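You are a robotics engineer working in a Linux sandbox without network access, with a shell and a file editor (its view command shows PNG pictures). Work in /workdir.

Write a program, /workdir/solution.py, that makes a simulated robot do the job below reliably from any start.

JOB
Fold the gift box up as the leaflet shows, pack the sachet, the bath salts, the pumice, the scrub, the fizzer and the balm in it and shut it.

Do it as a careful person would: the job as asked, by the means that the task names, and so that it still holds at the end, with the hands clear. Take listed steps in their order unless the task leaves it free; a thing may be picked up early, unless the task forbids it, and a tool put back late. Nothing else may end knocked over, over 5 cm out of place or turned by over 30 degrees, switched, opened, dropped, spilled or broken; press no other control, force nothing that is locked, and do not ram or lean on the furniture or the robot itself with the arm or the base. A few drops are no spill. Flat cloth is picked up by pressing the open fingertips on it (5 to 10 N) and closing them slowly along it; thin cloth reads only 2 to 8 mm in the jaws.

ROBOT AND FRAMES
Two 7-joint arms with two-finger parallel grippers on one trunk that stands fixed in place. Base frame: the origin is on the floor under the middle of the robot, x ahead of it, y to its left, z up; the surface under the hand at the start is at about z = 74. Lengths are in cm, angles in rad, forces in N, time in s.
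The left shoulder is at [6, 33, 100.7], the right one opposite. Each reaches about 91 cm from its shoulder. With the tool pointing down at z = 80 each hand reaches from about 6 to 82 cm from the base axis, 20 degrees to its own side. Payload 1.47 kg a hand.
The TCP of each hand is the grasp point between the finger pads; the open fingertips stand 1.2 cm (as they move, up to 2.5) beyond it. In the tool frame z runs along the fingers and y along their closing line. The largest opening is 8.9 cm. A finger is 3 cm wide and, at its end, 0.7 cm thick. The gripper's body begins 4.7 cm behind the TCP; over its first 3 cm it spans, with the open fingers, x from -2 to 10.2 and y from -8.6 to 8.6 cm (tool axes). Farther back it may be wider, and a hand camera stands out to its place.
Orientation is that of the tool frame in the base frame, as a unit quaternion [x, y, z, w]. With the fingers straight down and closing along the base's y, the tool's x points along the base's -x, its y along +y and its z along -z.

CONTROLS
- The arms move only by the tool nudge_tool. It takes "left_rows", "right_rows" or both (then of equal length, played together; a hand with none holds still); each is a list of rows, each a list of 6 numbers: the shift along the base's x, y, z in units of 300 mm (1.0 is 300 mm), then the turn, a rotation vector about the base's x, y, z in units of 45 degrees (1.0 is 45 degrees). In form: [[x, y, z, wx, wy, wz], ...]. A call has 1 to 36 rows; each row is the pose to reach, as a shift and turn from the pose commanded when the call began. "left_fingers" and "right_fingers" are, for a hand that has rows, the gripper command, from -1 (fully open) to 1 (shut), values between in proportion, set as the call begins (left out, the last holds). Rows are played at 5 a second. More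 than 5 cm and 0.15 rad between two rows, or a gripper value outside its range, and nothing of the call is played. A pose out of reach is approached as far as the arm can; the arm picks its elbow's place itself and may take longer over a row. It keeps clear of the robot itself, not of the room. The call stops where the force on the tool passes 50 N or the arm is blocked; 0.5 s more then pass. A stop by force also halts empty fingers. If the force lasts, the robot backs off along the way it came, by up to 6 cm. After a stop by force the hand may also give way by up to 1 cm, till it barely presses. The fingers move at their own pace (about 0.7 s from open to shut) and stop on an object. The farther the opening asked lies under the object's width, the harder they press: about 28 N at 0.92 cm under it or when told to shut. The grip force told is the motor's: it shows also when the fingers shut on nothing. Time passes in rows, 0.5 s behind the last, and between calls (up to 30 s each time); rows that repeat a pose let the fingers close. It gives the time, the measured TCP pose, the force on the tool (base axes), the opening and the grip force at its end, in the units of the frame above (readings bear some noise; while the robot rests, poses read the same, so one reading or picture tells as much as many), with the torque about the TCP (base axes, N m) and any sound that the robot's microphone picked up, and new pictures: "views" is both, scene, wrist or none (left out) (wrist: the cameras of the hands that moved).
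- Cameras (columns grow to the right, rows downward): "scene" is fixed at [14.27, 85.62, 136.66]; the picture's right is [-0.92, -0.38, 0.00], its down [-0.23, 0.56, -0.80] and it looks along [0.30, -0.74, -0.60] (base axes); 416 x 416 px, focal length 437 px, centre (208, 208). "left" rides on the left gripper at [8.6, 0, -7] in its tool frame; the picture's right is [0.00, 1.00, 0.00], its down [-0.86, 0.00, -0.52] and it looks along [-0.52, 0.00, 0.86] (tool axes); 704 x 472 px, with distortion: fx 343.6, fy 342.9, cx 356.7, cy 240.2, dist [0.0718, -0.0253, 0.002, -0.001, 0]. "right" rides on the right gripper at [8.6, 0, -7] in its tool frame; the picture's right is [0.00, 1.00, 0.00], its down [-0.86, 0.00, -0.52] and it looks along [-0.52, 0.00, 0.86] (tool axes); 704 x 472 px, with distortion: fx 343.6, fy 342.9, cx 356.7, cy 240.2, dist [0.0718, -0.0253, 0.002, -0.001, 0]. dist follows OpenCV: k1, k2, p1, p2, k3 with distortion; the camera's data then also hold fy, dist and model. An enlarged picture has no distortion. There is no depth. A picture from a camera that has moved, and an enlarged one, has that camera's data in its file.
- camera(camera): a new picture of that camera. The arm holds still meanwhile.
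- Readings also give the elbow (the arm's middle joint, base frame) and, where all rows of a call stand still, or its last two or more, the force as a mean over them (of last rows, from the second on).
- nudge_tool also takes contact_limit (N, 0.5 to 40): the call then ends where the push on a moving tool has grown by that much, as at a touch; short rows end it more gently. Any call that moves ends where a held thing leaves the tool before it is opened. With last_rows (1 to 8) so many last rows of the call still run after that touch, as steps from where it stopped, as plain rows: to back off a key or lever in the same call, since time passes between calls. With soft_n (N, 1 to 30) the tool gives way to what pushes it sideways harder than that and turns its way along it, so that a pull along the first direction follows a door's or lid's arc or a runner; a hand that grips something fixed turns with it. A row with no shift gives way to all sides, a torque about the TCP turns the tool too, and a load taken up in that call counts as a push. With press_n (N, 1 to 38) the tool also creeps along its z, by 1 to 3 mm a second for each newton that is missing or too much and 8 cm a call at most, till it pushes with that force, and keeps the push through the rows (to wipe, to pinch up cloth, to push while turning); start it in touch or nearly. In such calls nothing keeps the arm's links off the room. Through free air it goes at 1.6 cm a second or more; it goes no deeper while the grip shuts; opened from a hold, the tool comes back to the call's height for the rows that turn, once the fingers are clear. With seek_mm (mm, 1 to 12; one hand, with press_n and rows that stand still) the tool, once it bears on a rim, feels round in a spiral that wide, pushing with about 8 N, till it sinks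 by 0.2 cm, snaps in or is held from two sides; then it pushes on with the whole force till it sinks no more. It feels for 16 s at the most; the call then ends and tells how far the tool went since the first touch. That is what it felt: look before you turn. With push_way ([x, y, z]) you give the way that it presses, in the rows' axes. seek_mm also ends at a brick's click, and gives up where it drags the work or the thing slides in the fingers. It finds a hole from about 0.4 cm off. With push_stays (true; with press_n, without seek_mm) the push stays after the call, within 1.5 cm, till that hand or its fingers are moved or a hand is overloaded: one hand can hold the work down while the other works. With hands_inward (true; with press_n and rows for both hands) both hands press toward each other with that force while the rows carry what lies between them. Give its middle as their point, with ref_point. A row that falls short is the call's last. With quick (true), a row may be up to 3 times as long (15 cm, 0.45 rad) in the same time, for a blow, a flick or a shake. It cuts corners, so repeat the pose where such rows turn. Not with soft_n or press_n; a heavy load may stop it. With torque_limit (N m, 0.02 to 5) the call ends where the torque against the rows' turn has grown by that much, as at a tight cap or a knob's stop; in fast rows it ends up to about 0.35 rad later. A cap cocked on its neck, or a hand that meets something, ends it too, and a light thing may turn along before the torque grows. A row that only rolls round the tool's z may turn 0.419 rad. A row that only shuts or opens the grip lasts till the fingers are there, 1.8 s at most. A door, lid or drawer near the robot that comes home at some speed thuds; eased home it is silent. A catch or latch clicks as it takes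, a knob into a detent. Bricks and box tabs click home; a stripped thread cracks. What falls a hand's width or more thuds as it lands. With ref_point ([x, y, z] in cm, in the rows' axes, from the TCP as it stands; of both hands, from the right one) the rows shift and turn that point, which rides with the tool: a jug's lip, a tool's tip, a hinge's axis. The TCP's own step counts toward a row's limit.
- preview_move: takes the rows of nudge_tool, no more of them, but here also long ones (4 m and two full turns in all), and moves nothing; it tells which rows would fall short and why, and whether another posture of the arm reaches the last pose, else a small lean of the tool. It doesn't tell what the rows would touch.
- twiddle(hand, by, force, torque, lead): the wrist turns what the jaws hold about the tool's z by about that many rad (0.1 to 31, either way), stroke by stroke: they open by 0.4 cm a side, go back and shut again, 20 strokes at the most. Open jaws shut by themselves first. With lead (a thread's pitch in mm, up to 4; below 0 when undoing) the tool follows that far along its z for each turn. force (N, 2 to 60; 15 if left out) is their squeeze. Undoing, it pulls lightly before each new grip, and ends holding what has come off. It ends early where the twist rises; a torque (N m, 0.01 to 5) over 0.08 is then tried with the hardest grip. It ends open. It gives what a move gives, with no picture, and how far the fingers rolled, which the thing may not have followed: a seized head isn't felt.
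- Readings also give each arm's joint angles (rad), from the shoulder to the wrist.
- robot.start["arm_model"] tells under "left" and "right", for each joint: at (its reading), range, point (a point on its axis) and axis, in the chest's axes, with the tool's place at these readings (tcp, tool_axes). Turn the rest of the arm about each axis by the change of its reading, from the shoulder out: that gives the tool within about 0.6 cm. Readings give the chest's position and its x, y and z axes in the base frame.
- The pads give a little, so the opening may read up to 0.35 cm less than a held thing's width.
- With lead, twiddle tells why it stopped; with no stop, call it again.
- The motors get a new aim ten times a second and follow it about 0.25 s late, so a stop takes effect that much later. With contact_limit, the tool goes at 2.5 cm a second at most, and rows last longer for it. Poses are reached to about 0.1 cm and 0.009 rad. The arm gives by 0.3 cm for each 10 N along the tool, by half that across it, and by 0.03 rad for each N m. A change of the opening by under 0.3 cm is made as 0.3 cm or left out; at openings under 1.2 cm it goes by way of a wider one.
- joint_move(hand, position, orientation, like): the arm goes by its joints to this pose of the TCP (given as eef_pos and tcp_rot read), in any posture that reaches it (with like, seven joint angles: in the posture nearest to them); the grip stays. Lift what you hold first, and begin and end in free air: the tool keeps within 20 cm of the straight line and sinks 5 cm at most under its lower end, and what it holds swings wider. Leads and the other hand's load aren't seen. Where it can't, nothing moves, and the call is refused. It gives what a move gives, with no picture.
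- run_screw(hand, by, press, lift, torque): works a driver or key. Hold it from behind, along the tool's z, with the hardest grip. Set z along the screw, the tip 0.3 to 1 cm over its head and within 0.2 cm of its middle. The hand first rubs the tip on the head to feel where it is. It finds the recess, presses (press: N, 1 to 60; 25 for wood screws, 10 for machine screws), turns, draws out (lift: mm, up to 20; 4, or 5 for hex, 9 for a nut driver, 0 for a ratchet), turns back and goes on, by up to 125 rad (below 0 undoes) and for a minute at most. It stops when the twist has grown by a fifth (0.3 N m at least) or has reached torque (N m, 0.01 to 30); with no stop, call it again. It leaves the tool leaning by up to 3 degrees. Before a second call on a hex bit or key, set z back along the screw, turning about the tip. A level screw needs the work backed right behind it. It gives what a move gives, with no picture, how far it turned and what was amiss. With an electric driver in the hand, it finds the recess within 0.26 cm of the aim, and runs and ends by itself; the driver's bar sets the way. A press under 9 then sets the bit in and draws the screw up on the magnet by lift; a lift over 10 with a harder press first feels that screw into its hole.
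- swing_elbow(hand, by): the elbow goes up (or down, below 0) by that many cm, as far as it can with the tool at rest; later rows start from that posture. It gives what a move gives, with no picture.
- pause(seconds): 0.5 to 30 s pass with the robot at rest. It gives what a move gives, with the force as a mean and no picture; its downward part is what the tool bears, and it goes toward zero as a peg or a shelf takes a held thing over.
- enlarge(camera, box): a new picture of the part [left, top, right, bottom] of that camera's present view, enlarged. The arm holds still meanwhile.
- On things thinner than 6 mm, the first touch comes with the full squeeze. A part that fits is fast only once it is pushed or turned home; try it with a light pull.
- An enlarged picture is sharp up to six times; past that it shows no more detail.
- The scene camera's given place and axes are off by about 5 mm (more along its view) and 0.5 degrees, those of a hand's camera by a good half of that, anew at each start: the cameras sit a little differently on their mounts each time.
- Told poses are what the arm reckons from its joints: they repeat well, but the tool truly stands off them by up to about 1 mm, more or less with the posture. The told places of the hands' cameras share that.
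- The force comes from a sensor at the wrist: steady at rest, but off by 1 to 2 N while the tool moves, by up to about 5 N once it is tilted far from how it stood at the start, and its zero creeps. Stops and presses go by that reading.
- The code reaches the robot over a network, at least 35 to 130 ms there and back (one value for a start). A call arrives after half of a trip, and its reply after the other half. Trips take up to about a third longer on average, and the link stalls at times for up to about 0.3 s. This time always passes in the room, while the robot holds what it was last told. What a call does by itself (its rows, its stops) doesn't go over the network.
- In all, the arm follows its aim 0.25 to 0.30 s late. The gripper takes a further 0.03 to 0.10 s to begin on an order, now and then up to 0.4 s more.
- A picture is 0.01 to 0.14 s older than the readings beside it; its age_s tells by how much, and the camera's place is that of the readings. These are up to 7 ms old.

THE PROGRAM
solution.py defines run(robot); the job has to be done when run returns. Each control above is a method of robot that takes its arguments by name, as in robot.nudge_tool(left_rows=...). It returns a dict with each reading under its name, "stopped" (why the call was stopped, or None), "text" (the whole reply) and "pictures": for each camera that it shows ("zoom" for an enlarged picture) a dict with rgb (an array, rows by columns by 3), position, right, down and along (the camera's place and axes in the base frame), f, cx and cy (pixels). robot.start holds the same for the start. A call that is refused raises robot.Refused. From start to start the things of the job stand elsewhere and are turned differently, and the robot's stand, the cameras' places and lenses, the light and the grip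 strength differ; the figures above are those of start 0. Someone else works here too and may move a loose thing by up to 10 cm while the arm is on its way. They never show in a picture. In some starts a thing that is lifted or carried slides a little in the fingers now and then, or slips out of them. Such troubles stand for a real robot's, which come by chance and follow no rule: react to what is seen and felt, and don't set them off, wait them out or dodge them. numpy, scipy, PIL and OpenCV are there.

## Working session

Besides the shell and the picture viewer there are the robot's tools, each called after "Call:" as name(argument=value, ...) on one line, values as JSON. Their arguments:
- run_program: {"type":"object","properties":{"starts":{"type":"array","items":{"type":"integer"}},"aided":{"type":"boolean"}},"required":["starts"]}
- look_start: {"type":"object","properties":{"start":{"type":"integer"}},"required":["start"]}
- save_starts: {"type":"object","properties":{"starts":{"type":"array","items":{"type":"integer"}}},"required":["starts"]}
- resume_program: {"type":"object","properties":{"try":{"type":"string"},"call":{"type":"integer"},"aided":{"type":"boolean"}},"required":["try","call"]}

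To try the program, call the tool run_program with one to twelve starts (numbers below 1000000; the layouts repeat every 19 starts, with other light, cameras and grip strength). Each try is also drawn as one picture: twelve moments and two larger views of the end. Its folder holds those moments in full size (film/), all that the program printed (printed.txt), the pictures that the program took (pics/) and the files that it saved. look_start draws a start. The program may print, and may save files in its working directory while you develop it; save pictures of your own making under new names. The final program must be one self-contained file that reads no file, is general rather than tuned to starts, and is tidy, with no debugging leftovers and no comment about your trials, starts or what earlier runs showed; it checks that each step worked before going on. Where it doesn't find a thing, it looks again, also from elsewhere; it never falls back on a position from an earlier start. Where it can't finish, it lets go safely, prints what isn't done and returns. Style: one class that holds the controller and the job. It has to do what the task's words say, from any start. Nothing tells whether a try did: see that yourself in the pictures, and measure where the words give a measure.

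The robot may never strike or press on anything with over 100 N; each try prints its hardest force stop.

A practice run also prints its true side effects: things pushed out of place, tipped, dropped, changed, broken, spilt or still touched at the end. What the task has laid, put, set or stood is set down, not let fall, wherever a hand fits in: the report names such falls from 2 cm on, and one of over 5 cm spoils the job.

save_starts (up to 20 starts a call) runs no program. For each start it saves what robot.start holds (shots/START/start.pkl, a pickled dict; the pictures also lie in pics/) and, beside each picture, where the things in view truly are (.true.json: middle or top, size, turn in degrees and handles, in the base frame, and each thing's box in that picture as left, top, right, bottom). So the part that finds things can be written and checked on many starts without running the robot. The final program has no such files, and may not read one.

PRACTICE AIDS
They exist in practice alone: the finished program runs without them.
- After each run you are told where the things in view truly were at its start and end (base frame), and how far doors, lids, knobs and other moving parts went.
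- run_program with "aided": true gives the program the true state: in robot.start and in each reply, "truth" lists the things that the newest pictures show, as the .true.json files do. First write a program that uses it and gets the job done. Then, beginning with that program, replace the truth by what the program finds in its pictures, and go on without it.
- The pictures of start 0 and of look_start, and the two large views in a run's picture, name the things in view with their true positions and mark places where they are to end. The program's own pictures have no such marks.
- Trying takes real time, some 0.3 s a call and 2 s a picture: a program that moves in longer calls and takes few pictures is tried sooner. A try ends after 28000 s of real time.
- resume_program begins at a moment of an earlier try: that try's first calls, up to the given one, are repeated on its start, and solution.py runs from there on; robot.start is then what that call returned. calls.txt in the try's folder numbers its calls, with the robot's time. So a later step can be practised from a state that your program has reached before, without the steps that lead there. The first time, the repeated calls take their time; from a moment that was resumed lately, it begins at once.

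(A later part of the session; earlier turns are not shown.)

View /workdir/v/a.png

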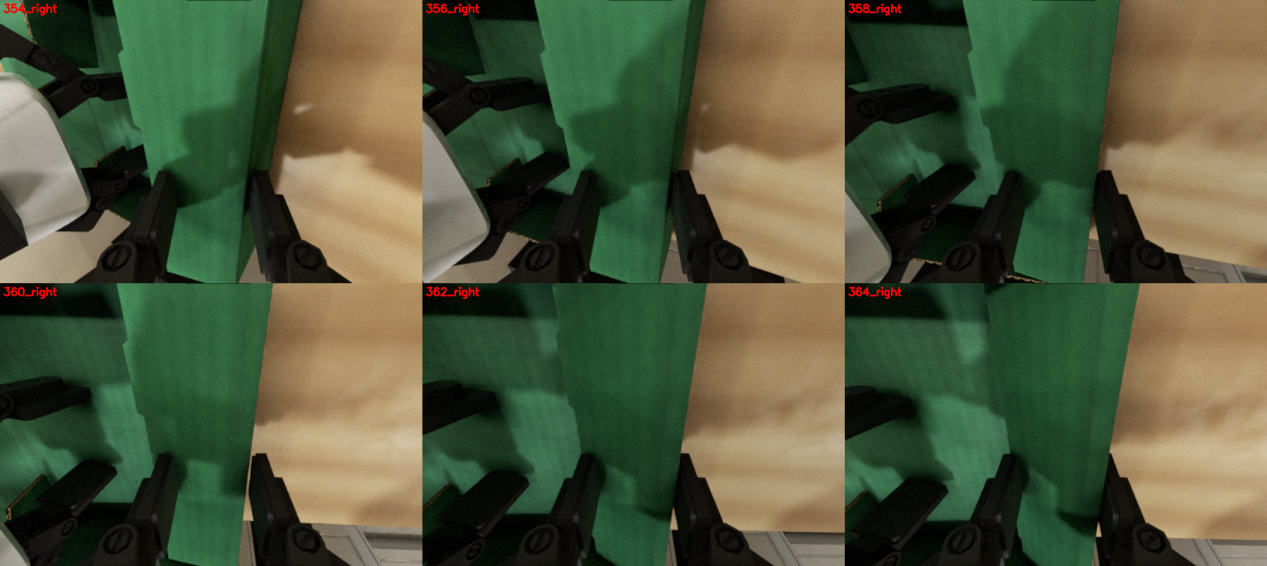

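```bash
cd /workdir && wc -l src/*.py && cat build.py && cat src/a_head.py && cat src/b_move.py
```

```text
  124 src/a_head.py
  216 src/b_move.py
  182 src/c_see.py
  459 src/d_fold.py
  123 src/dev.py
  229 src/e_pack.py
  108 src/f_job.py
 1441 total
import sys,base64,zlib,glob,os
# build.py [first last [run state]]
a=sys.argv[1:]
parts=[open(f).read() for f in sorted(glob.glob('src/[a-f]_*.py'))]
first=int(a[0]) if a else 0; last=int(a[1]) if len(a)>1 else 99
res=''
if len(a)>2:
    d=glob.glob(f'runs/{int(a[2]):03d}_*')[0] if '_' not in a[2] else 'runs/'+a[2]
    res=base64.b64encode(zlib.compress(open(f'{d}/state{int(a[3]):04d}.pkl','rb').read())).decode()
open('solution.py','w').write(''.join(parts)+open('src/dev.py').read()+(open(os.environ['X']).read() if 'X' in os.environ else 'exp=None\n')+f'FIRST,LAST={first},{last}\nRESUME={res!r}\n')
compile(open('solution.py').read(),'s','exec')
"""Fold the gift box, pack the six toiletries into it and shut it.

Lengths are in cm and angles in degrees. The box frame has its origin on the table under the middle of the
base panel, x pointing away from the robot and y toward the lid. Every crease is folded past its final
angle and held, since card springs back, and every step is checked by fitting a model of the card to the
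hand cameras' pictures.
"""
import contextlib
import math
from collections import namedtuple

import cv2
import numpy as np
from scipy.spatial.transform import Rotation

TABLE = 74.0
CARD = 0.3
SHOULDER = {'left': np.array([6.0, 33.0]), 'right': np.array([6.0, -33.0])}
OPEN = 8.89
PAD = 0.6
LENS = (8.6, 0, -7)
NEAR, FAR = -1, 1
SIDE = {NEAR: 'near', FAR: 'far'}


def vec(*values):
    return np.array(values, float)


def sin(angle):
    return math.sin(math.radians(angle))


def cos(angle):
    return math.cos(math.radians(angle))


def wrap(angle, period=360):
    return (angle + period / 2) % period - period / 2


def turn(axis, angle):
    return cv2.Rodrigues(vec(*axis) * math.radians(angle))[0]


def yawed(angle):
    return turn((0, 0, 1), angle)


def spin_between(first, last):
    return Rotation.from_matrix(last[1] @ first[1].T).as_rotvec(degrees=True)


def between(first, last, count):
    """Evenly spaced poses (place, orientation) from one pose on to another."""
    return [(first[0] + (last[0] - first[0]) * t, turn(spin_between(first, last), t) @ first[1])
            for t in np.arange(1, count + 1) / count]


def tool(camera, lean=0, toward=0):
    """Fingers down with the hand camera at the azimuth `camera`, then the wrist leant `toward` an azimuth."""
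    return turn((-sin(toward), cos(toward), 0), lean) @ yawed(camera) @ np.diag([1.0, -1, -1])


def downward(camera):
    """The orientation in which the hand camera, at this azimuth, looks straight down."""
    return tool(camera, 31, camera + 180)


def pointing(way, camera):
    """Fingers along `way`, with the hand camera as nearly toward `camera` as it can be."""
    z = vec(*way) / np.linalg.norm(way)
    y = np.cross(z, camera)
    y /= np.linalg.norm(y)
    return np.column_stack([np.cross(y, z), y, z])


def tips(opening=0.0):
    """The point between the fingertips, in the tool frame; they swing on arcs as the jaws close."""
    return vec(0, 0, math.sqrt(5.5 ** 2 - (opening / 2 - 0.9) ** 2) - 3.0)


def fingertip(rot, side, opening=0.0, back=False):
    """The end of the pad, or of the back, of the finger that lies toward `side`."""
    return tips(opening) + (0, np.sign(rot[:, 1] @ side) * (opening / 2 + PAD * back), 0)


def blank_panels():
    """The flat blank: name -> (parent, point on the crease, direction away from it, convex outline)."""
    def band(y0, y1, half0, half1):
        return [(-half0, y0), (half0, y0), (half1, y1), (-half1, y1)]

    panels = {'base': (None, (0, 0), (0, 1), band(-8.15, 8.15, 9.65, 9.65)),
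              'front wall': ('base', (0, -8.15), (0, -1), band(-8.15, -12.95, 9.85, 9.85)),
              'wall top': ('front wall', (0, -12.95), (0, -1), band(-12.95, -13.65, 9.6, 9.6)),
              'inner wall': ('wall top', (0, -13.65), (0, -1), band(-13.65, -18.35, 9.4, 9.1)),
              'back wall': ('base', (0, 8.15), (0, 1), band(8.15, 12.95, 9.7, 9.7)),
              'lid': ('back wall', (0, 12.95), (0, 1), band(12.95, 28.3, 9.2, 9.2)),
              'flap': ('lid', (0, 28.3), (0, 1), band(28.3, 32.3, 8.6, 7.5))}
    for k, side in SIDE.items():
        wall = side + ' wall'
        panels[wall] = ('base', (9.65 * k, 0), (k, 0),
                        [(9.65 * k, -7.85), (14.47 * k, -7.85), (14.47 * k, 7.85), (9.65 * k, 7.85)])
        for end, e, tip in (('front', -1, 13.9), ('back', 1, 13.4)):
            ear = [(10, 7.85), (14.3, 7.85), (14.3, tip - 2), (13.3, tip), (10, tip)]
            panels[f'{side} {end} ear'] = (wall, (0, 7.8 * e), (0, e), [(x * k, y * e) for x, y in ear])
        wing = [(9.18 + d, 13.6 + 0.27 * d * d) for d in range(5)] + [(13.2, 26.2), (9.18, 27.7)]
        panels[side + ' wing'] = ('lid', (9.18 * k, 0), (k, 0), [(x * k, y) for x, y in wing])
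    return panels


PANELS = blank_panels()
FOOTPRINT = (9, 16, 14, 20)
FRONT = ('front wall', 'wall top', 'inner wall')
Item = namedtuple('Item', 'length width tint slot')
Blob = namedtuple('Blob', 'place heading brightness')
# The tint is (log red / green, log blue / green); the slot is the item's place in the box frame.
ITEMS = {'sachet': Item(5.6, 3.8, (0.18, 0.4), (0.2, -2.5)),
         'bath salts': Item(5.8, 3.0, (-0.36, 0.2), (-0.3, 3.4)),
         'pumice': Item(4.2, 4.2, (-0.08, -0.03), (5.2, 3.1)),
         'scrub': Item(4.2, 4.2, (-0.08, -0.03), (-5.2, -2.4)),
         'fizzer': Item(3.8, 3.8, (0.48, 0.22), (5.4, -2.8)),
         'balm': Item(3.6, 3.6, (0.06, -0.85), (-5.5, 3.4))}
GRID = np.dstack([*np.mgrid[0:110, -60:90], np.full((110, 150), TABLE)])


class GiftPacker:
    def __init__(self, robot):
        self.robot = robot
        self.reading = robot.start
        self.aim = {hand: self.pose_of(hand) for hand in SHOULDER}
        self.box = {**dict.fromkeys(PANELS, 0.0), 'x': 0.0, 'y': 0.0, 'yaw': 0.0}
        self.busy = set()
        self.clicks = 0
        self.outcomes = []
        self.items = {}
        self.load = None
        self.build_model()

    # Moving the hands

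    def call(self, control, **arguments):
        reply = getattr(self.robot, control)(**arguments)
        if 'left_eef_pos' in reply:
            self.reading = reply
        self.clicks += str(reply.get('heard')).count('click')
        return reply

    def pose_of(self, hand):
        return vec(*self.reading[hand + '_eef_pos']), Rotation.from_quat(self.reading[hand + '_tcp_rot']).as_matrix()

    def sync(self, hand):
        self.aim[hand] = self.pose_of(hand)

    def at(self, point, rot, offset=tips()):
        """The pose that puts `offset` of the tool on a point of the box frame, with `rot` in the box frame."""
        axes = yawed(self.box['yaw'])
        return vec(self.box['x'], self.box['y'], TABLE) + axes @ (vec(*point) - rot @ offset), axes @ rot

    def local(self, point):
        return yawed(-self.box['yaw']) @ (point - vec(self.box['x'], self.box['y'], TABLE))

    def viewing(self, x, y, height, rot):
        """The pose that puts the hand camera at this offset from the box, along the robot's own axes."""
        return vec(self.box['x'] + x, self.box['y'] + y, TABLE + height) - rot @ LENS, rot

    def where(self, hand, offset=tips()):
        place, rot = self.pose_of(hand)
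        return self.local(place + rot @ offset)

    def force(self, hand):
        """The force on the tool in the box frame."""
        force = self.reading.get(hand + '_mean force', self.reading[hand + '_contact_force'])
        return yawed(-self.box['yaw']) @ force

    def eased(self, hand, point, rot):
        """The orientation, leant toward or away from the shoulder as far as the arm's reach asks for."""
        x, y, _ = self.local(vec(*SHOULDER[hand], TABLE)) - vec(*point) + 27 * rot[:, 2]
        distance = math.hypot(x, y)
        excess = np.clip(distance - np.clip(distance, 26, 68), -9, 13)
        return turn((-y / distance, x / distance, 0), math.degrees(math.asin(excess / 27))) @ rot

    def move(self, hand, poses, opening=None, step=3.0, hold=1, **options):
        """Go through the poses in straight lines and rest for `hold` rows; tells if a touch ended the move."""
        path = [self.aim[hand]]
        for pose in poses:
            count = max(np.linalg.norm(pose[0] - path[-1][0]) / step, np.linalg.norm(spin_between(path[-1], pose)) / 8)
            path += between(path[-1], pose, max(1, math.ceil(count)))
        path = path[1:] + path[-1:] * hold
        if opening is not None:
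            options[hand + '_fingers'] = 1 - 2 * opening / OPEN
        while path:
            rows = []
            for pose in path[:36]:
                spin = spin_between(self.aim[hand], pose)
                if np.linalg.norm(spin) > 165:
                    break
                rows.append([*((pose[0] - self.aim[hand][0]) / 30).tolist(), *(spin / 45).tolist()])
            stopped = self.call('nudge_tool', **{hand + '_rows': rows}, **options)['stopped']
            if stopped:
                self.sync(hand)
                if 'changed by' in stopped:
                    return True
                if self.load or 'held thing' not in stopped:
                    raise RuntimeError(stopped)
                gaps = [self.gap(hand, pose) for pose in path[:len(rows)]]
                return self.move(hand, path[int(np.argmin(gaps)):], step=step, hold=0, **options)
            self.aim[hand], path = path[len(rows) - 1], path[len(rows):]
            if 'press_n' not in options and self.gap(hand) > 0.5 + 0.1 * np.linalg.norm(self.force(hand)):
                self.fell_short(hand)
        return False

    def fell_short(self, hand):
        self.sync(hand)

    def gap(self, hand, pose=None):
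        """How far the tool is from a pose, or from its aim, with the turn counted over a finger's length."""
        (place, rot), (goal, goal_rot) = self.pose_of(hand), pose or self.aim[hand]
        return np.linalg.norm(place - goal) + 5 * Rotation.from_matrix(rot @ goal_rot.T).magnitude()

    def shift(self, hand, way, **options):
        place, rot = self.aim[hand]
        return self.move(hand, [(place + way, rot)], **options)

    def jaws(self, hand, opening):
        self.move(hand, [], opening, hold=4)
        return self.reading[hand + '_opening']

    def travel(self, hand, pose, height, opening=None):
        """Go to a pose by way of the given height of the TCP over the table."""
        (start, first), (end, rot) = self.aim[hand], pose
        if self.gap(hand, pose) > 2:
            up, over = (vec(*place[:2], max(place[2], TABLE + height)) for place in (start, end))
            self.move(hand, [(up, first)], step=4, hold=0)
            self.glide(hand, (over, rot), opening)
        self.move(hand, [pose], opening)
        if self.gap(hand, pose) > 1.5:
            raise RuntimeError(f'the {hand} hand does not get to its place')

    def glide(self, hand, pose, opening=None, step=4):
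        """Move through free air; turns of the tool swing the elbow too, so the right one is put back on the way."""
        count = math.ceil(np.linalg.norm(spin_between(self.aim[hand], pose)) / 40) if hand == 'right' else 1
        for stage in between(self.aim[hand], pose, max(count, 1)):
            self.move(hand, [stage], opening, step=step, hold=0)
            if hand == 'right':
                self.tuck_elbow()

    def tuck_elbow(self):
        """Keep the right elbow swung inward, away from the wall at that end of the table."""
        (place, rot), shoulder = self.pose_of('right'), vec(*SHOULDER['right'], 100.7)
        axis = pointing(place - 24 * rot[:, 2] - shoulder, (0, 0, 1))
        up, outward, _ = (self.reading['right_elbow'] - shoulder) @ axis
        swivel = math.degrees(math.atan2(-outward, up))
        self.swivel = swivel
        if not 40 < swivel < 75:
            self.call('swing_elbow', hand='right', by=(math.hypot(up, outward) * cos(58) - up) * axis[2, 0])

    def unwind(self, hand, pose):
        """Go to a pose high over the table with the wrist untwisted.

        The left elbow is kept up; the right one is kept inward, away from the wall at that end of the table.
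        """
        place, rot = pose
        x, y = place[:2] - SHOULDER[hand]
        heading = math.atan2(y, x)
        roll = wrap(math.atan2(rot[1, 0], rot[0, 0]) - heading, 2 * math.pi)
        like = {'left': [-heading, 0.0, 0.0, 1.7, 0.0, 1.3, roll],
                'right': [heading - 2.0, -0.7, 1.7, 1.9, 0.7, 1.3, -roll - 0.6]}[hand]
        for _ in range(3):
            stopped = self.call('joint_move', hand=hand, position=place.tolist(),
                                orientation=Rotation.from_matrix(rot).as_quat().tolist(), like=like)['stopped']
            self.sync(hand)
            if not stopped:
                return
            self.shift(hand, vec(-5, 4, 2))
        raise RuntimeError(stopped)

    def swing_in_right(self):
        """Bring the right hand to the table; from out beside the robot it comes in over its shoulder."""
        (place, rot), axis = self.aim['right'], vec(*SHOULDER['right'], 0)
        x, y, z = place - axis
        if y < -0.6 * abs(x):
            self.move('right', [(axis + (-2, 0.9 * y, z + 6), rot)], 0)
            self.move('right', [(axis + (-2, -12, 127), rot), (axis + (-4, 9, 127), rot)])
            self.unwind('right', (axis + (-4, 12, 127), tool(0)))
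        self.unwind('right', (vec(40, -6, TABLE + 30), tool(0)))

    def press(self, hand, force, poses=(), hold=5, **options):
        self.move(hand, poses, hold=hold, press_n=force, push_way=[0, 0, -1], **options)

    def lift_off(self, hand, height=8):
        """Rise from a press, during which the aim has crept by an unknown amount."""
        top = self.pose_of(hand)[0][2] + height
        self.call('nudge_tool', **{hand + '_rows': [[0, 0, z / 30, 0, 0, 0] for z in (1, 2.5, 4, 4, 4)]})
        self.sync(hand)
        self.shift(hand, vec(0, 0, top - self.aim[hand][0][2]))
        self.busy.discard(hand)

    def lid_is_up(self):
        return self.box['back wall'] + self.box['lid'] > 15

    def clearance(self, hand):
        """The height at which a hand may cross the box; the right one never comes near the raised lid."""
        top = self.rims(self.frames(self.box))[:, 2].max() - TABLE
        return max(14, top + 5) if hand == 'left' else 14

    def park(self, hand):
        self.travel(hand, self.parking(hand), self.clearance(hand))

    def parking(self, hand):
        """Where a hand is out of the other's way and its camera sees the box."""
        if hand == 'right':
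            return self.viewing(min(15, 72 - self.box['x']), -20, 28, tool(0, 8 + max(self.box['x'] - 50, 0), -90))
        return self.viewing(*((7, 22, 42) if self.lid_is_up() else (5, 11, 32)), tool(0, 15, 180))

    def approach(self, hand, point, rot, offset, opening):
        """Hover at a point of the box frame, and follow the box if it is seen to have moved."""
        for last in (False, False, True):
            self.travel(hand, self.at(point, rot, offset), self.clearance(hand), opening)
            if not self.look(hand) and not last:
                before = self.at(point, rot, offset)
                self.inspect()
                if np.linalg.norm(before[0] - self.at(point, rot, offset)[0]) < 1:
                    return self.travel(hand, self.at(point, rot, offset), self.clearance(hand))
            elif self.gap(hand, self.at(point, rot, offset)) < 1.2:
                return
        raise RuntimeError('the box does not keep its place')

    def hold(self, hand, x, y, rot, opening, force):
        """Pin the card to the table with the fingertips."""
        low = CARD + 1.6 * abs(rot[2, 0]) + (PAD + opening / 2) * abs(rot[2, 1])
        self.approach(hand, (x, y, 10), rot, tips(opening), opening)
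        self.move(hand, [self.at((x, y, low + 0.3), rot, tips(opening))], step=2)
        self.busy.add(hand)
        self.press(hand, 9, hold=4)
        self.press(hand, force, hold=6, push_stays=True)

    def wait(self, seconds):
        self.call('pause', seconds=seconds)
```

```bash
cd /workdir && cat src/d_fold.py
```

```text
    # Finding the box and room for it

    def shoot(self, camera):
        return self.prepared(self.call('camera', camera=camera)['pictures'][camera], camera)

    def best_fit(self, pictures, starts, guesses):
        """The fit that the pictures bear out best, and the share of its borders that they show."""
        fits = []
        for start in starts:
            for guess in guesses:
                state = {**start, **guess}
                spreads = {name: 2.5 for name in PANELS if abs(state[name]) > 4}
                spreads.update(dict.fromkeys(guess, 15), x=1.0, y=1.0, yaw=3.0)
                state = self.fit(pictures, state, spreads, (16, 12, 8, 5, 3, 3))
                fits.append((state, *self.support(pictures, state)))
        state, found, shown = max(fits, key=lambda fit: 3 * fit[1] - fit[2])
        self.seen = found, shown, pictures, fits
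        return state, found / max(shown, 20)

    def look(self, hand, guesses=({},)):
        """Update the box from a picture of one hand; tells whether it shows the box about where it was."""
        state, share = self.best_fit([self.shoot(hand)], [self.box], guesses)
        if share > 0.6:
            self.box = state
        return share > 0.6

    def inspect(self, guesses=({},)):
        """Look at the box with each hand that is free, and search round about if it isn't where it was."""
        hands = [hand for hand in SHOULDER if hand not in self.busy]
        self.box.update(guesses[0])
        for _ in range(3):
            for hand in hands:
                self.park(hand)
            pictures = [self.shoot(hand) for hand in hands]
            state, share = self.best_fit(pictures, [self.box], guesses)
            if share < 0.65:
                found = self.find(pictures + [self.shoot('scene')], self.box, 15, self.box['yaw'])
                state, share = self.best_fit(pictures, [self.box, found], guesses)
            moved = self.misplaced((state['x'], state['y']), state['yaw'])
            self.box = state
            if share > 0.45 and not moved:
                return

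    def find(self, pictures, state, span, heading):
        state = self.search(pictures, state, span, 2.5, heading + np.arange(-45, 46, 9.0))
        return self.search(pictures, state, 3, 1, state['yaw'] + np.arange(-9, 10, 3.0))

    def locate_blank(self, pictures):
        """Search the whole table for the flat blank, any way round."""
        starts = [self.find(pictures, {**self.box, 'x': 50, 'y': 10}, 35, heading) for heading in (-90, 0, 90, 180)]
        self.box, share = self.best_fit(pictures, starts, [{}])
        if share <= 0.45:
            self.box.update(x=np.clip(self.box['x'], 35, 65), y=np.clip(self.box['y'], 0, 30))
        return share > 0.45

    def map_table(self, pictures):
        """Mark the bare table on a 1 cm grid: what some picture shows as the blank or as the wood round it."""
        self.free = np.zeros(GRID.shape[:2], bool)
        for picture in pictures:
            rays = self.project(picture, self.box, GRID)
            red, green, blue = np.moveaxis(self.sample(picture, picture['rgb'], rays), -1, 0)
            depth, _ = self.first_hit(picture, self.box, self.frames(self.box), rays.reshape(-1, 2))
            outside = cv2.distanceTransform(np.uint8(np.isinf(depth).reshape(red.shape)), cv2.DIST_L2, 3)
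            warmth = (green - blue) / (red + green + blue + 30)
            beside = warmth[(outside > 1) & (outside < 4) & (red > 70)]
            if len(beside) > 40:
                self.free |= (outside <= 1) | (warmth > 0.6 * np.percentile(beside, 60)) & (red > green - 3)
        self.free = cv2.medianBlur(np.uint8(self.free), 3)

    def spot(self, near, far, front, back):
        """Where the box, with this much room on each side, lies on bare table and both arms work best."""
        taken = cv2.boxFilter(np.float32(1 - self.free), -1, (front + back + 1, near + far + 1),
                              anchor=(front, near), normalize=False)
        places = GRID[..., :2]
        stretch = np.linalg.norm(places - SHOULDER['right'], axis=2) - 64
        cost = taken + 0.5 * np.linalg.norm(places - (43, 20), axis=2) + stretch.clip(0)
        return places.reshape(-1, 2)[cost.argmin()]

    def survey(self):
        """Find the blank and the bare table round it; where it doesn't show, look from other places."""
        pictures = [self.prepared(picture, camera) for camera, picture in self.robot.start['pictures'].items()]
        self.locate_blank(pictures)
        self.unwind('left', self.viewing(2, 16, 50, downward(0)))
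        self.swing_in_right()
        for _ in range(3):
            before, pictures = (self.box['x'], self.box['y']), [self.shoot('right')]
            for view in ((2, 16, 50, downward(0)), (6, 0, 50, downward(-20)), (6, 12, 50, tool(30, 25, 210))):
                self.move('left', [self.viewing(*view)], OPEN)
                pictures.append(self.shoot('left'))
            if self.locate_blank(pictures) and math.dist(before, (self.box['x'], self.box['y'])) < 5:
                return self.map_table(pictures)
        raise RuntimeError('the blank is not in sight')

    def misplaced(self, goal, yaw=0.0):
        return math.dist(goal, (self.box['x'], self.box['y'])) > 2.5 or abs(self.box['yaw'] - yaw) > 6

    def carried(self, point, goal, yaw, count):
        """The places and turns through which a point of the box passes as the box slides to the goal."""
        start = vec(self.box['x'], self.box['y'], 0)
        spins = ((t, yawed((yaw - self.box['yaw']) * t)) for t in np.arange(1, count + 1) / count)
        return [(start + t * (vec(*goal, 0) - start) + spin @ (point - start), spin) for t, spin in spins]

    def lay_blank(self, goal):
        """Slide the blank square under the fingertips of both hands, which aim beyond since the card lags."""
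        self.steady_with_right(0, -10.5, 0, 12)
        self.hold('left', 0, 18, tool(0), 0, 12)
        rows, beyond = {}, goal + 0.1 * (goal - vec(self.box['x'], self.box['y']))
        for hand in SHOULDER:
            place, rot = self.pose_of(hand)
            start = place + rot @ tips()
            path = self.carried(start, beyond, -0.3 * self.box['yaw'], 32)
            rows[hand + '_rows'] = [[*((point - start) / 30).tolist(), 0, 0, 0] for point, _ in path + path[-1:] * 2]
        self.call('nudge_tool', **rows, press_n=12, push_way=[0, 0, -1])
        self.box.update(x=goal[0], y=goal[1], yaw=0.0)
        for hand in SHOULDER:
            self.lift_off(hand)
        self.inspect()

    def calibrate(self):
        """Find how the hand cameras sit on their mounts, from views of the flat blank."""
        pictures = []
        self.travel('left', self.viewing(2, 24, 40, downward(0)), 14)
        for hand, views in (('right', [(1, -9, 30, downward(40)), (-2, -6, 24, downward(85))]),
                            ('left', [(2, 10, 34, downward(0)), (0, 16, 24, tool(90))])):
            for view in views:
                self.travel(hand, self.viewing(*view), 14, OPEN)
                pictures.append(self.shoot(hand))
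            self.park(hand)
            pictures.append(self.shoot(hand))
        spreads = {(hand, i): 0.3 for hand in SHOULDER for i in range(6)}
        state = self.fit(pictures, self.box, {**spreads, 'x': 1, 'y': 1, 'yaw': 3})
        if any(found < 0.5 * shown for found, shown in (self.support([picture], state) for picture in pictures)):
            raise RuntimeError('the pictures of the blank disagree')
        self.box = state

    # Folding

    def panel(self, name, **angles):
        """A panel's rotation and shift in the box frame, with some creases at other angles than now."""
        angles = {key.replace('_', ' '): angle for key, angle in angles.items()}
        rot, shift = self.frames({**self.box, **angles, 'x': 0, 'y': 0, 'yaw': 0})[name]
        return rot, shift - (0, 0, TABLE)

    def steady_with_right(self, x, y, opening, force):
        """Hold the card with the right hand leant well out of the left one's way."""
        shoulder = self.local(vec(*SHOULDER['right'], TABLE))
        toward = -90 - self.box['yaw'] - np.clip(2.5 * (math.dist(shoulder[:2], (x, y)) - 72), 0, 25)
        self.hold('right', x, y, tool(toward + 180, 40, toward), opening, force)

    def catch_edge(self, hand, azimuth, crease, width, along, camera, top):
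        """Hook a flat panel by its cut edge with one pad, and bend it up enough for a finger to get under it."""
        out, rot = vec(cos(azimuth), sin(azimuth), 0), tool(camera, 3, azimuth)
        pad = fingertip(rot, out, OPEN)

        def pose(distance, z):
            return self.at(out * distance + along + (0, 0, z), rot, pad)

        def arc(z):
            return pose(edge - width + (1 - 0.9 / width) * math.sqrt(width ** 2 - z * z),
                        floor + z * (1 - 0.8 * z / width ** 2))

        self.approach(hand, out * (crease + width + 0.7) + along + (0, 0, 5), rot, pad, OPEN)
        self.move(hand, [pose(crease + width + 0.6, 0.8)], step=1.5, hold=3)
        zero = self.force(hand)
        self.move(hand, [pose(crease + width + 0.6, 0.1)])
        self.press(hand, 5, hold=4)
        for distance in crease + width - vec(0.8, 1.1, 1.4, 1.7):
            self.press(hand, 5, [pose(distance, 0.1)], step=0.25, hold=2)
            if (self.force(hand) - zero) @ out > 7:
                break
        edge, floor = self.where(hand, pad) @ out, self.where(hand, pad)[2]
        self.aim[hand] = pose(distance, floor - 0.15)
        self.move(hand, [arc(z) for z in (0, 0, 0.1, 0.25, 0.5, 0.8, 1.1, 1.4)], hold=2)
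        if (self.force(hand) - zero) @ out > 2:
            angles = np.arange(math.degrees(math.asin(1.4 / width)) + 5, top + 2, 5)
            self.move(hand, [arc(width * sin(angle)) for angle in angles], hold=12)
        z = width * sin(top)
        self.move(hand, [pose(self.where(hand, pad) @ out + 2, z + 0.5), pose(edge + 1, z + 1), pose(edge + 2, z + 3)])
        self.sync(hand)

    def fold_wall(self, k):
        wall, out = SIDE[k] + ' wall', vec(k, 0, 0)
        ears = [f'{SIDE[k]} {end} ear' for end in ('front', 'back')]
        self.outcomes = [{wall: angle, **dict.fromkeys(ears, bent)} for angle, bent in ((85, -20), (60, 0), (30, 0))]
        self.steady_with_right(-4.5 * k, -3, 0, 35)
        if self.box[wall] < 18:
            self.catch_edge('left', 90 - 90 * k, 9.65, 4.82, vec(0, -3, 0), 90, 65)
            self.look('left', guesses=[{wall: angle} for angle in (30, 15, 0)])
            if self.box[wall] < 18:
                raise RuntimeError(f'the edge of the {wall} slipped off the pad')
        rot = tool(90)
        face = fingertip(rot, -out, back=True)

        def pose(x, z):
            return self.at((k * x, -3, z), rot, face)

        def arc(angle, radius=3.8):
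            return pose(9.65 + radius * cos(angle) + 0.15 * sin(angle), 0.15 + radius * sin(angle) - 0.15 * cos(angle))

        self.press('right', 26, push_stays=True)
        self.travel('left', pose(15.4, 6), 10, opening=0)
        rising = [pose(10.4 + 4.82 * cos(a), 4.82 * sin(a) - 2 + a / 100) for a in range(30, 96, 5)]
        over = [arc(a) for a in (*range(100, 131, 5), *range(134, 160, 4), 160)]
        self.move('left', [pose(15.4, 0.6)] + rising + over)
        self.wait(8)
        self.move('left', [arc(a) for a in range(140, 89, -10)] + [pose(12, 4), pose(12, 9)])
        self.lift_off('right')
        self.inspect(self.outcomes)

    def fold_ear(self, k, end):
        """Sweep an ear inward with the shut fingers; the back ears fall to the left hand."""
        ear, wall = f'{SIDE[k]} {end} ear', SIDE[k] + ' wall'
        hand, e, camera, top = ('left', 1, 90, 150) if end == 'back' else ('right', -1, -45, 140)
        self.outcomes = [{ear: angle, wall: self.box[wall]} for angle in (87, 110, 60, 30, 0)]
        if end == 'back' and 'right' not in self.busy:
            self.steady_with_right(0, -6, 5, 22)
        if end == 'front':
            self.steady_with_left()
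        rot = self.eased(hand, (11.5 * k, 9 * e, 0), tool(camera))

        def point(angle, gap=0.0):
            normal = vec(k * cos(angle), e * sin(angle), 0)
            across, along = abs(normal @ rot[:, 0]), abs(normal @ rot[:, 1])
            half = max(1.6 * across + PAD * along, 0.85 * across + 1.3 * along)
            hinge = vec(k * (9.85 + 2.5 * cos(min(self.box[wall], 90))), 7.8 * e, 2.6)
            return hinge + 4.3 * vec(-k * sin(angle), e * cos(angle), 0) + normal * (half + 0.15 + gap)

        first = min(self.box[ear], 20) - 5
        self.approach(hand, point(first, 1.2) + (0, 0, 6), rot, tips(), 0)
        angles = np.linspace(first, top, 17)
        self.move(hand, [self.at(point(first, 1.2), rot)] + [self.at(point(angle), rot) for angle in angles])
        self.wait(7)
        self.move(hand, [self.at(point(angle), rot) for angle in range(top - 10, 59, -20)])
        self.inspect(self.outcomes)

    def steady_with_left(self):
        if 'right' in self.busy:
            self.lift_off('right')
            self.park('right')
        if 'left' not in self.busy:
            self.hold('left', 0, 3, tool(90, 15, 90), 6, 25)

    def seat_ear(self, k):
        """Push a front ear down onto the base, which draws its wall upright."""
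        wall = SIDE[k] + ' wall'
        rot = self.eased('right', (6 * k, -7.8, 0), tool(-60))
        self.steady_with_left()
        points = [vec(k * (9.65 + 4.65 * cos(a) - 3.6 * sin(a)), -7.8, 0.15 + 4.65 * sin(a) + 3.6 * cos(a))
                  for a in np.linspace(min(self.box[wall], 86) - 6, 94, 6)]
        self.travel('right', self.at(points[0], rot), 12, opening=0)
        self.move('right', [self.at(point, rot) for point in points], hold=6)
        self.inspect([{wall: 88}])

    def across_front(self, lean=0):
        """Right jaws across the front wall: leant out over it, and toward the robot if the box stands far off."""
        distance = math.dist(self.local(vec(*SHOULDER['right'], TABLE))[:2], (0, -6))
        return turn((1, 0, 0), lean) @ tool(0, np.clip(2.5 * (distance - 67), 0, 18), 180)

    def outer_pad(self, y, z, lean, opening):
        rot = self.across_front(lean)
        return self.at((0, y, z), rot, fingertip(rot, (0, -1, 0), opening))

    def raise_front(self):
        """Swing the front panels up with the shut fingers, which unlike open ones don't give way."""
        rot = tool(0)
        if self.free_edge()[1] < 1.2:
            self.catch_edge('right', -90, 13.3, 5.05, vec(0, 0, 0), 0, 60)
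            self.look('right', guesses=[dict(zip(FRONT, (0, a, a))) for a in (12, 20, 0)])
        reach, height = self.free_edge()
        if height < 1.2:
            raise RuntimeError('the edge of the inner wall slipped off the pad')
        back = fingertip(rot, (0, 1, 0), back=True)
        radius, first = math.hypot(reach, height) - 0.15, math.degrees(math.atan2(height, reach))
        self.travel('right', self.at((0, -19.6, 8), rot, back), 12, 0)
        self.move('right', [self.at(point, rot, back) for point in (
            (0, -19.4, 0.4),
            *((0, -8.45 - radius * cos(a), radius * sin(a) - 1.6) for a in np.linspace(max(first, 12), 80, 14)))])
        self.move('right', [self.outer_pad(-8.8, 7.8, 25, 0), self.outer_pad(-6.8, 7.5, 45, 0)], step=0.7, hold=10)
        self.move('right', [self.outer_pad(-14.2, 5.8, 45, 0)], step=1.5)

    def roll_front(self):
        """Keep the front wall upright with one pad while the other finger rolls the inner wall over the ears."""
        if self.box['front wall'] < 40:
            self.raise_front()
        else:
            self.approach('right', (0, -16, 12), self.across_front(45), tips(), 5)
        self.move('right', [self.outer_pad(-16, 4, 45, 5)], 5, hold=3)
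        self.move('right', [self.outer_pad(*pose, 5) for pose in ((-13, 3.4, 50), (-11, 3.4, 60), (-8.3, 4, 60))],
                  step=0.7, hold=2)
        self.move('right', [self.outer_pad(-8.3, 4, lean, 4.6) for lean in (55, 50, 45, 40, 35)], 4.6)
        self.move('right', [self.outer_pad(-8.4, 3.9, lean, 4.2) for lean in range(30, -1, -5)], 4.2)
        for z in (3.1, 2.3, 1.5):
            self.move('right', [self.outer_pad(-8.6, z, 0, 4.2)], step=0.4, hold=2)
            if self.force('right')[2] > 22:
                raise RuntimeError('the inner wall has landed on an ear')

    def lock_front(self):
        """Fold the inner wall down, pinch it home against the front wall and press its tabs into the base.

        Its edge jams on the base short of home; rocking the pinch lifts it free again and again.
        """
        self.clicks = 0
        self.outcomes = [dict(zip(FRONT, angles)) for angles in (
            (90, 90, 90), (50, 55, 50), (50, 50, 15), (45, 25, 10), (15, 20, 15))]
        self.steady_with_left()
        self.roll_front()
        self.move('right', [self.outer_pad(-8.4, 1.5, 0, 3.2)], 3.2, hold=3)
        self.move('right', [self.outer_pad(-8.4, 1.5, 0, 2.2)], 0, hold=4)
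        force = 15
        for _ in range(9):
            for lean in (8, -1):
                self.move('right', [self.outer_pad(-8.35, 1.5, lean, self.reading['right_opening'])], hold=2)
            if self.clicks < 2 and self.reading['right_opening'] < 1.05:
                self.press('right', force)
                force = min(force + 11, 36)
            if self.clicks >= 2:
                break
        if force > 15:
            self.press('right', 2, hold=8)
        self.jaws('right', 2.2)
        self.lift_off('right')
        self.inspect(self.outcomes)

    def free_edge(self):
        """How far the inner wall's cut edge lies in front of the base, and how high."""
        rot, shift = self.panel('inner wall')
        _, y, z = rot @ (0, -18.35, CARD / 2) + shift
        return -8.15 - y, z - CARD / 2

    def pinch_front(self):
        """Hold the box by its finished front wall."""
        if 'right' not in self.busy:
            self.approach('right', (0, -7.8, 9), self.across_front(), tips(), 3.2)
            self.move('right', [self.at((0, -7.8, 2.4), self.across_front())], step=1.5)
            self.busy.add('right')
            if not 0.6 < self.jaws('right', 0) < 1.3:
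                raise RuntimeError('the front wall is not in the jaws')

    def release_front(self):
        if 'right' in self.busy:
            self.jaws('right', 3)
            self.lift_off('right')

    def lift_flap(self):
        self.hold('right', 0, -1, self.eased('right', (0, -1, 0), tool(90, 27, -90)), 6, 30)
        self.catch_edge('left', 90, 28.3, 4.0, vec(0, 0, 0), 0, 55)
        self.look('left', guesses=[{'flap': angle} for angle in (25, 12, 0)])
        self.lift_off('right')

    def raise_back(self):
        """Scoop the lid up by its flap, then grip the flap and draw the back wall upright."""
        rot, flap = tool(0), self.box['flap']
        pad = fingertip(rot, (0, 1, 0), OPEN)

        def under_edge(lid, depth):
            give = min(0.3 * lid, 11)
            spin, shift = self.panel('flap', back_wall=give, lid=lid, flap=flap + give)
            x, y, z = spin @ (0, 32.3, 0) + shift
            return x, y, max(z - depth, 0.3)

        def over_crease(back, lid):
            spin, shift = self.panel('lid', back_wall=back, lid=lid)
            return self.at(spin @ (0, 28.3, CARD / 2) + shift + (0, 0, 1.3), rot)

        self.outcomes = [{'back wall': back, 'lid': lid, 'flap': 5}
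                         for back, lid in ((42, 22), (25, 25), (0, 20), (0, 0))]
        self.pinch_front()
        self.approach('left', (0, 33.5, 6), rot, pad, OPEN)
        points = [(0, 33.5, 0.3)] + [under_edge(lid, 1.8) for lid in range(1, 47, 2)]
        self.move('left', [self.at(point, rot, pad) for point in points])
        self.move('left', [self.at(under_edge(50, 2.0), rot)], 0, step=1, hold=3)
        if self.reading['left_opening'] > 0.15:
            self.move('left', [over_crease(back, 44 - (back - 18) * 0.37) for back in range(18, 89, 5)])
            self.wait(7)
            self.move('left', [over_crease(back, 22) for back in range(80, 44, -7)])
        self.jaws('left', 4)
        self.inspect(self.outcomes)

    def slide_box(self, goal, yaw):
        self.pinch_front()
        place, rot = self.aim['right']
        self.move('right', [(point, spin @ rot) for point, spin in self.carried(place, goal, yaw, 8)], step=1)
        self.box.update(x=goal[0], y=goal[1], yaw=yaw)
        self.inspect()

    def lid_guesses(self, name, angles):
        return [{name: angle, 'back wall': self.box['back wall'], 'lid': self.box['lid']} for angle in angles]

    def twist_wing(self, k):
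        """Grip a wing from above and turn it about its crease."""
        wing = SIDE[k] + ' wing'

        def pose(angle, away=0):
            rot, shift = self.panel(wing, **{wing: angle})
            way = -rot @ (k * sin(20), cos(20), 0)
            return self.at(rot @ (11.9 * k, 24.2, CARD / 2) + shift - way * away, pointing(way, rot[:, 0]))

        self.outcomes = self.lid_guesses(wing, (79, 55, 25, 0))
        self.pinch_front()
        first = self.box[wing]
        self.travel('left', pose(first, 6), self.clearance('left'), 5)
        self.move('left', [pose(first)])
        if self.jaws('left', 0) > 0.15:
            self.move('left', [pose(angle) for angle in np.linspace(first, 135, 22)])
            self.wait(7)
            self.move('left', [pose(angle) for angle in np.linspace(135, 85, 8)])
            first = 85
        self.jaws('left', 2.5)
        self.move('left', [pose(first, 9)])
        self.inspect(self.outcomes)

    def crease_wing(self, k):
        """Squeeze a half-folded wing flat onto the lid, so that it springs back to a little past square."""
        wing = SIDE[k] + ' wing'
        rot, shift = self.panel('lid')
        out, up, inside = k * rot[:, 0], rot[:, 1], rot[:, 2]

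        def pose(roll, opening, away=0, slack=0.0):
            across, side = sin(roll) * out + cos(roll) * inside, cos(roll) * out - sin(roll) * inside
            way, width = -cos(30) * up - sin(30) * side, cos(30) * side - sin(30) * up
            point = rot @ (7 * k, 25.4, 0) + shift + 1.6 * width + across * opening / 2 - way * away
            return self.at(point, pointing(way, k * width), tips(opening + slack))

        self.outcomes = self.lid_guesses(wing, (100, 80))
        self.pinch_front()
        self.travel('left', pose(45, 4.8, 7, 2.5), self.clearance('left'), 7.3)
        self.move('left', [pose(45, 4.8, 0, 2.5)], step=1.5)
        for roll, opening in ((42, 4.0), (33, 3.2), (22, 2.4), (14, 1.6)):
            self.move('left', [pose(roll, opening)], opening, hold=2)
        self.move('left', [pose(8, 0.6)], 0, hold=2)
        self.wait(5)
        self.move('left', [pose(25, 3.5)], 3.5)
        self.move('left', [pose(45, 4.8, 0, 2.5)], 7.3, hold=2)
        self.move('left', [pose(45, 4.8, 8, 2.5)])
        self.inspect(self.outcomes)

    def twist_flap(self):
        """Grip the flap and turn it about its crease, drawing the lid back to make room for the hand."""
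        rest = vec(self.box['back wall'], self.box['lid'], self.box['flap'])
        bent, set_ = vec(22, 10, 105), vec(rest[0] - 6, rest[1], 55)

        def pose(angles, away=0):
            rot, shift = self.panel('flap', **dict(zip(('back wall', 'lid', 'flap'), angles)))
            return self.at(rot @ (0, 30.6 + away, CARD / 2) + shift, pointing(-rot[:, 1], (1, 0, 0)))

        self.outcomes = [{'back wall': back, 'lid': rest[1], 'flap': flap}
                         for back in (set_[0], rest[0] + 3) for flap in (54, 25, 0)]
        self.pinch_front()
        self.travel('left', pose(rest, 5), self.clearance('left'), 5)
        self.move('left', [pose(rest)])
        if self.jaws('left', 0) > 0.15:
            self.move('left', [pose(angles) for angles in np.linspace(rest, bent, 16)])
            self.wait(6)
            self.move('left', [pose(angles) for angles in np.linspace(bent, set_, 8)])
            rest = set_
        self.jaws('left', 3)
        self.move('left', [pose(rest, 5)])
        self.inspect(self.outcomes)
```

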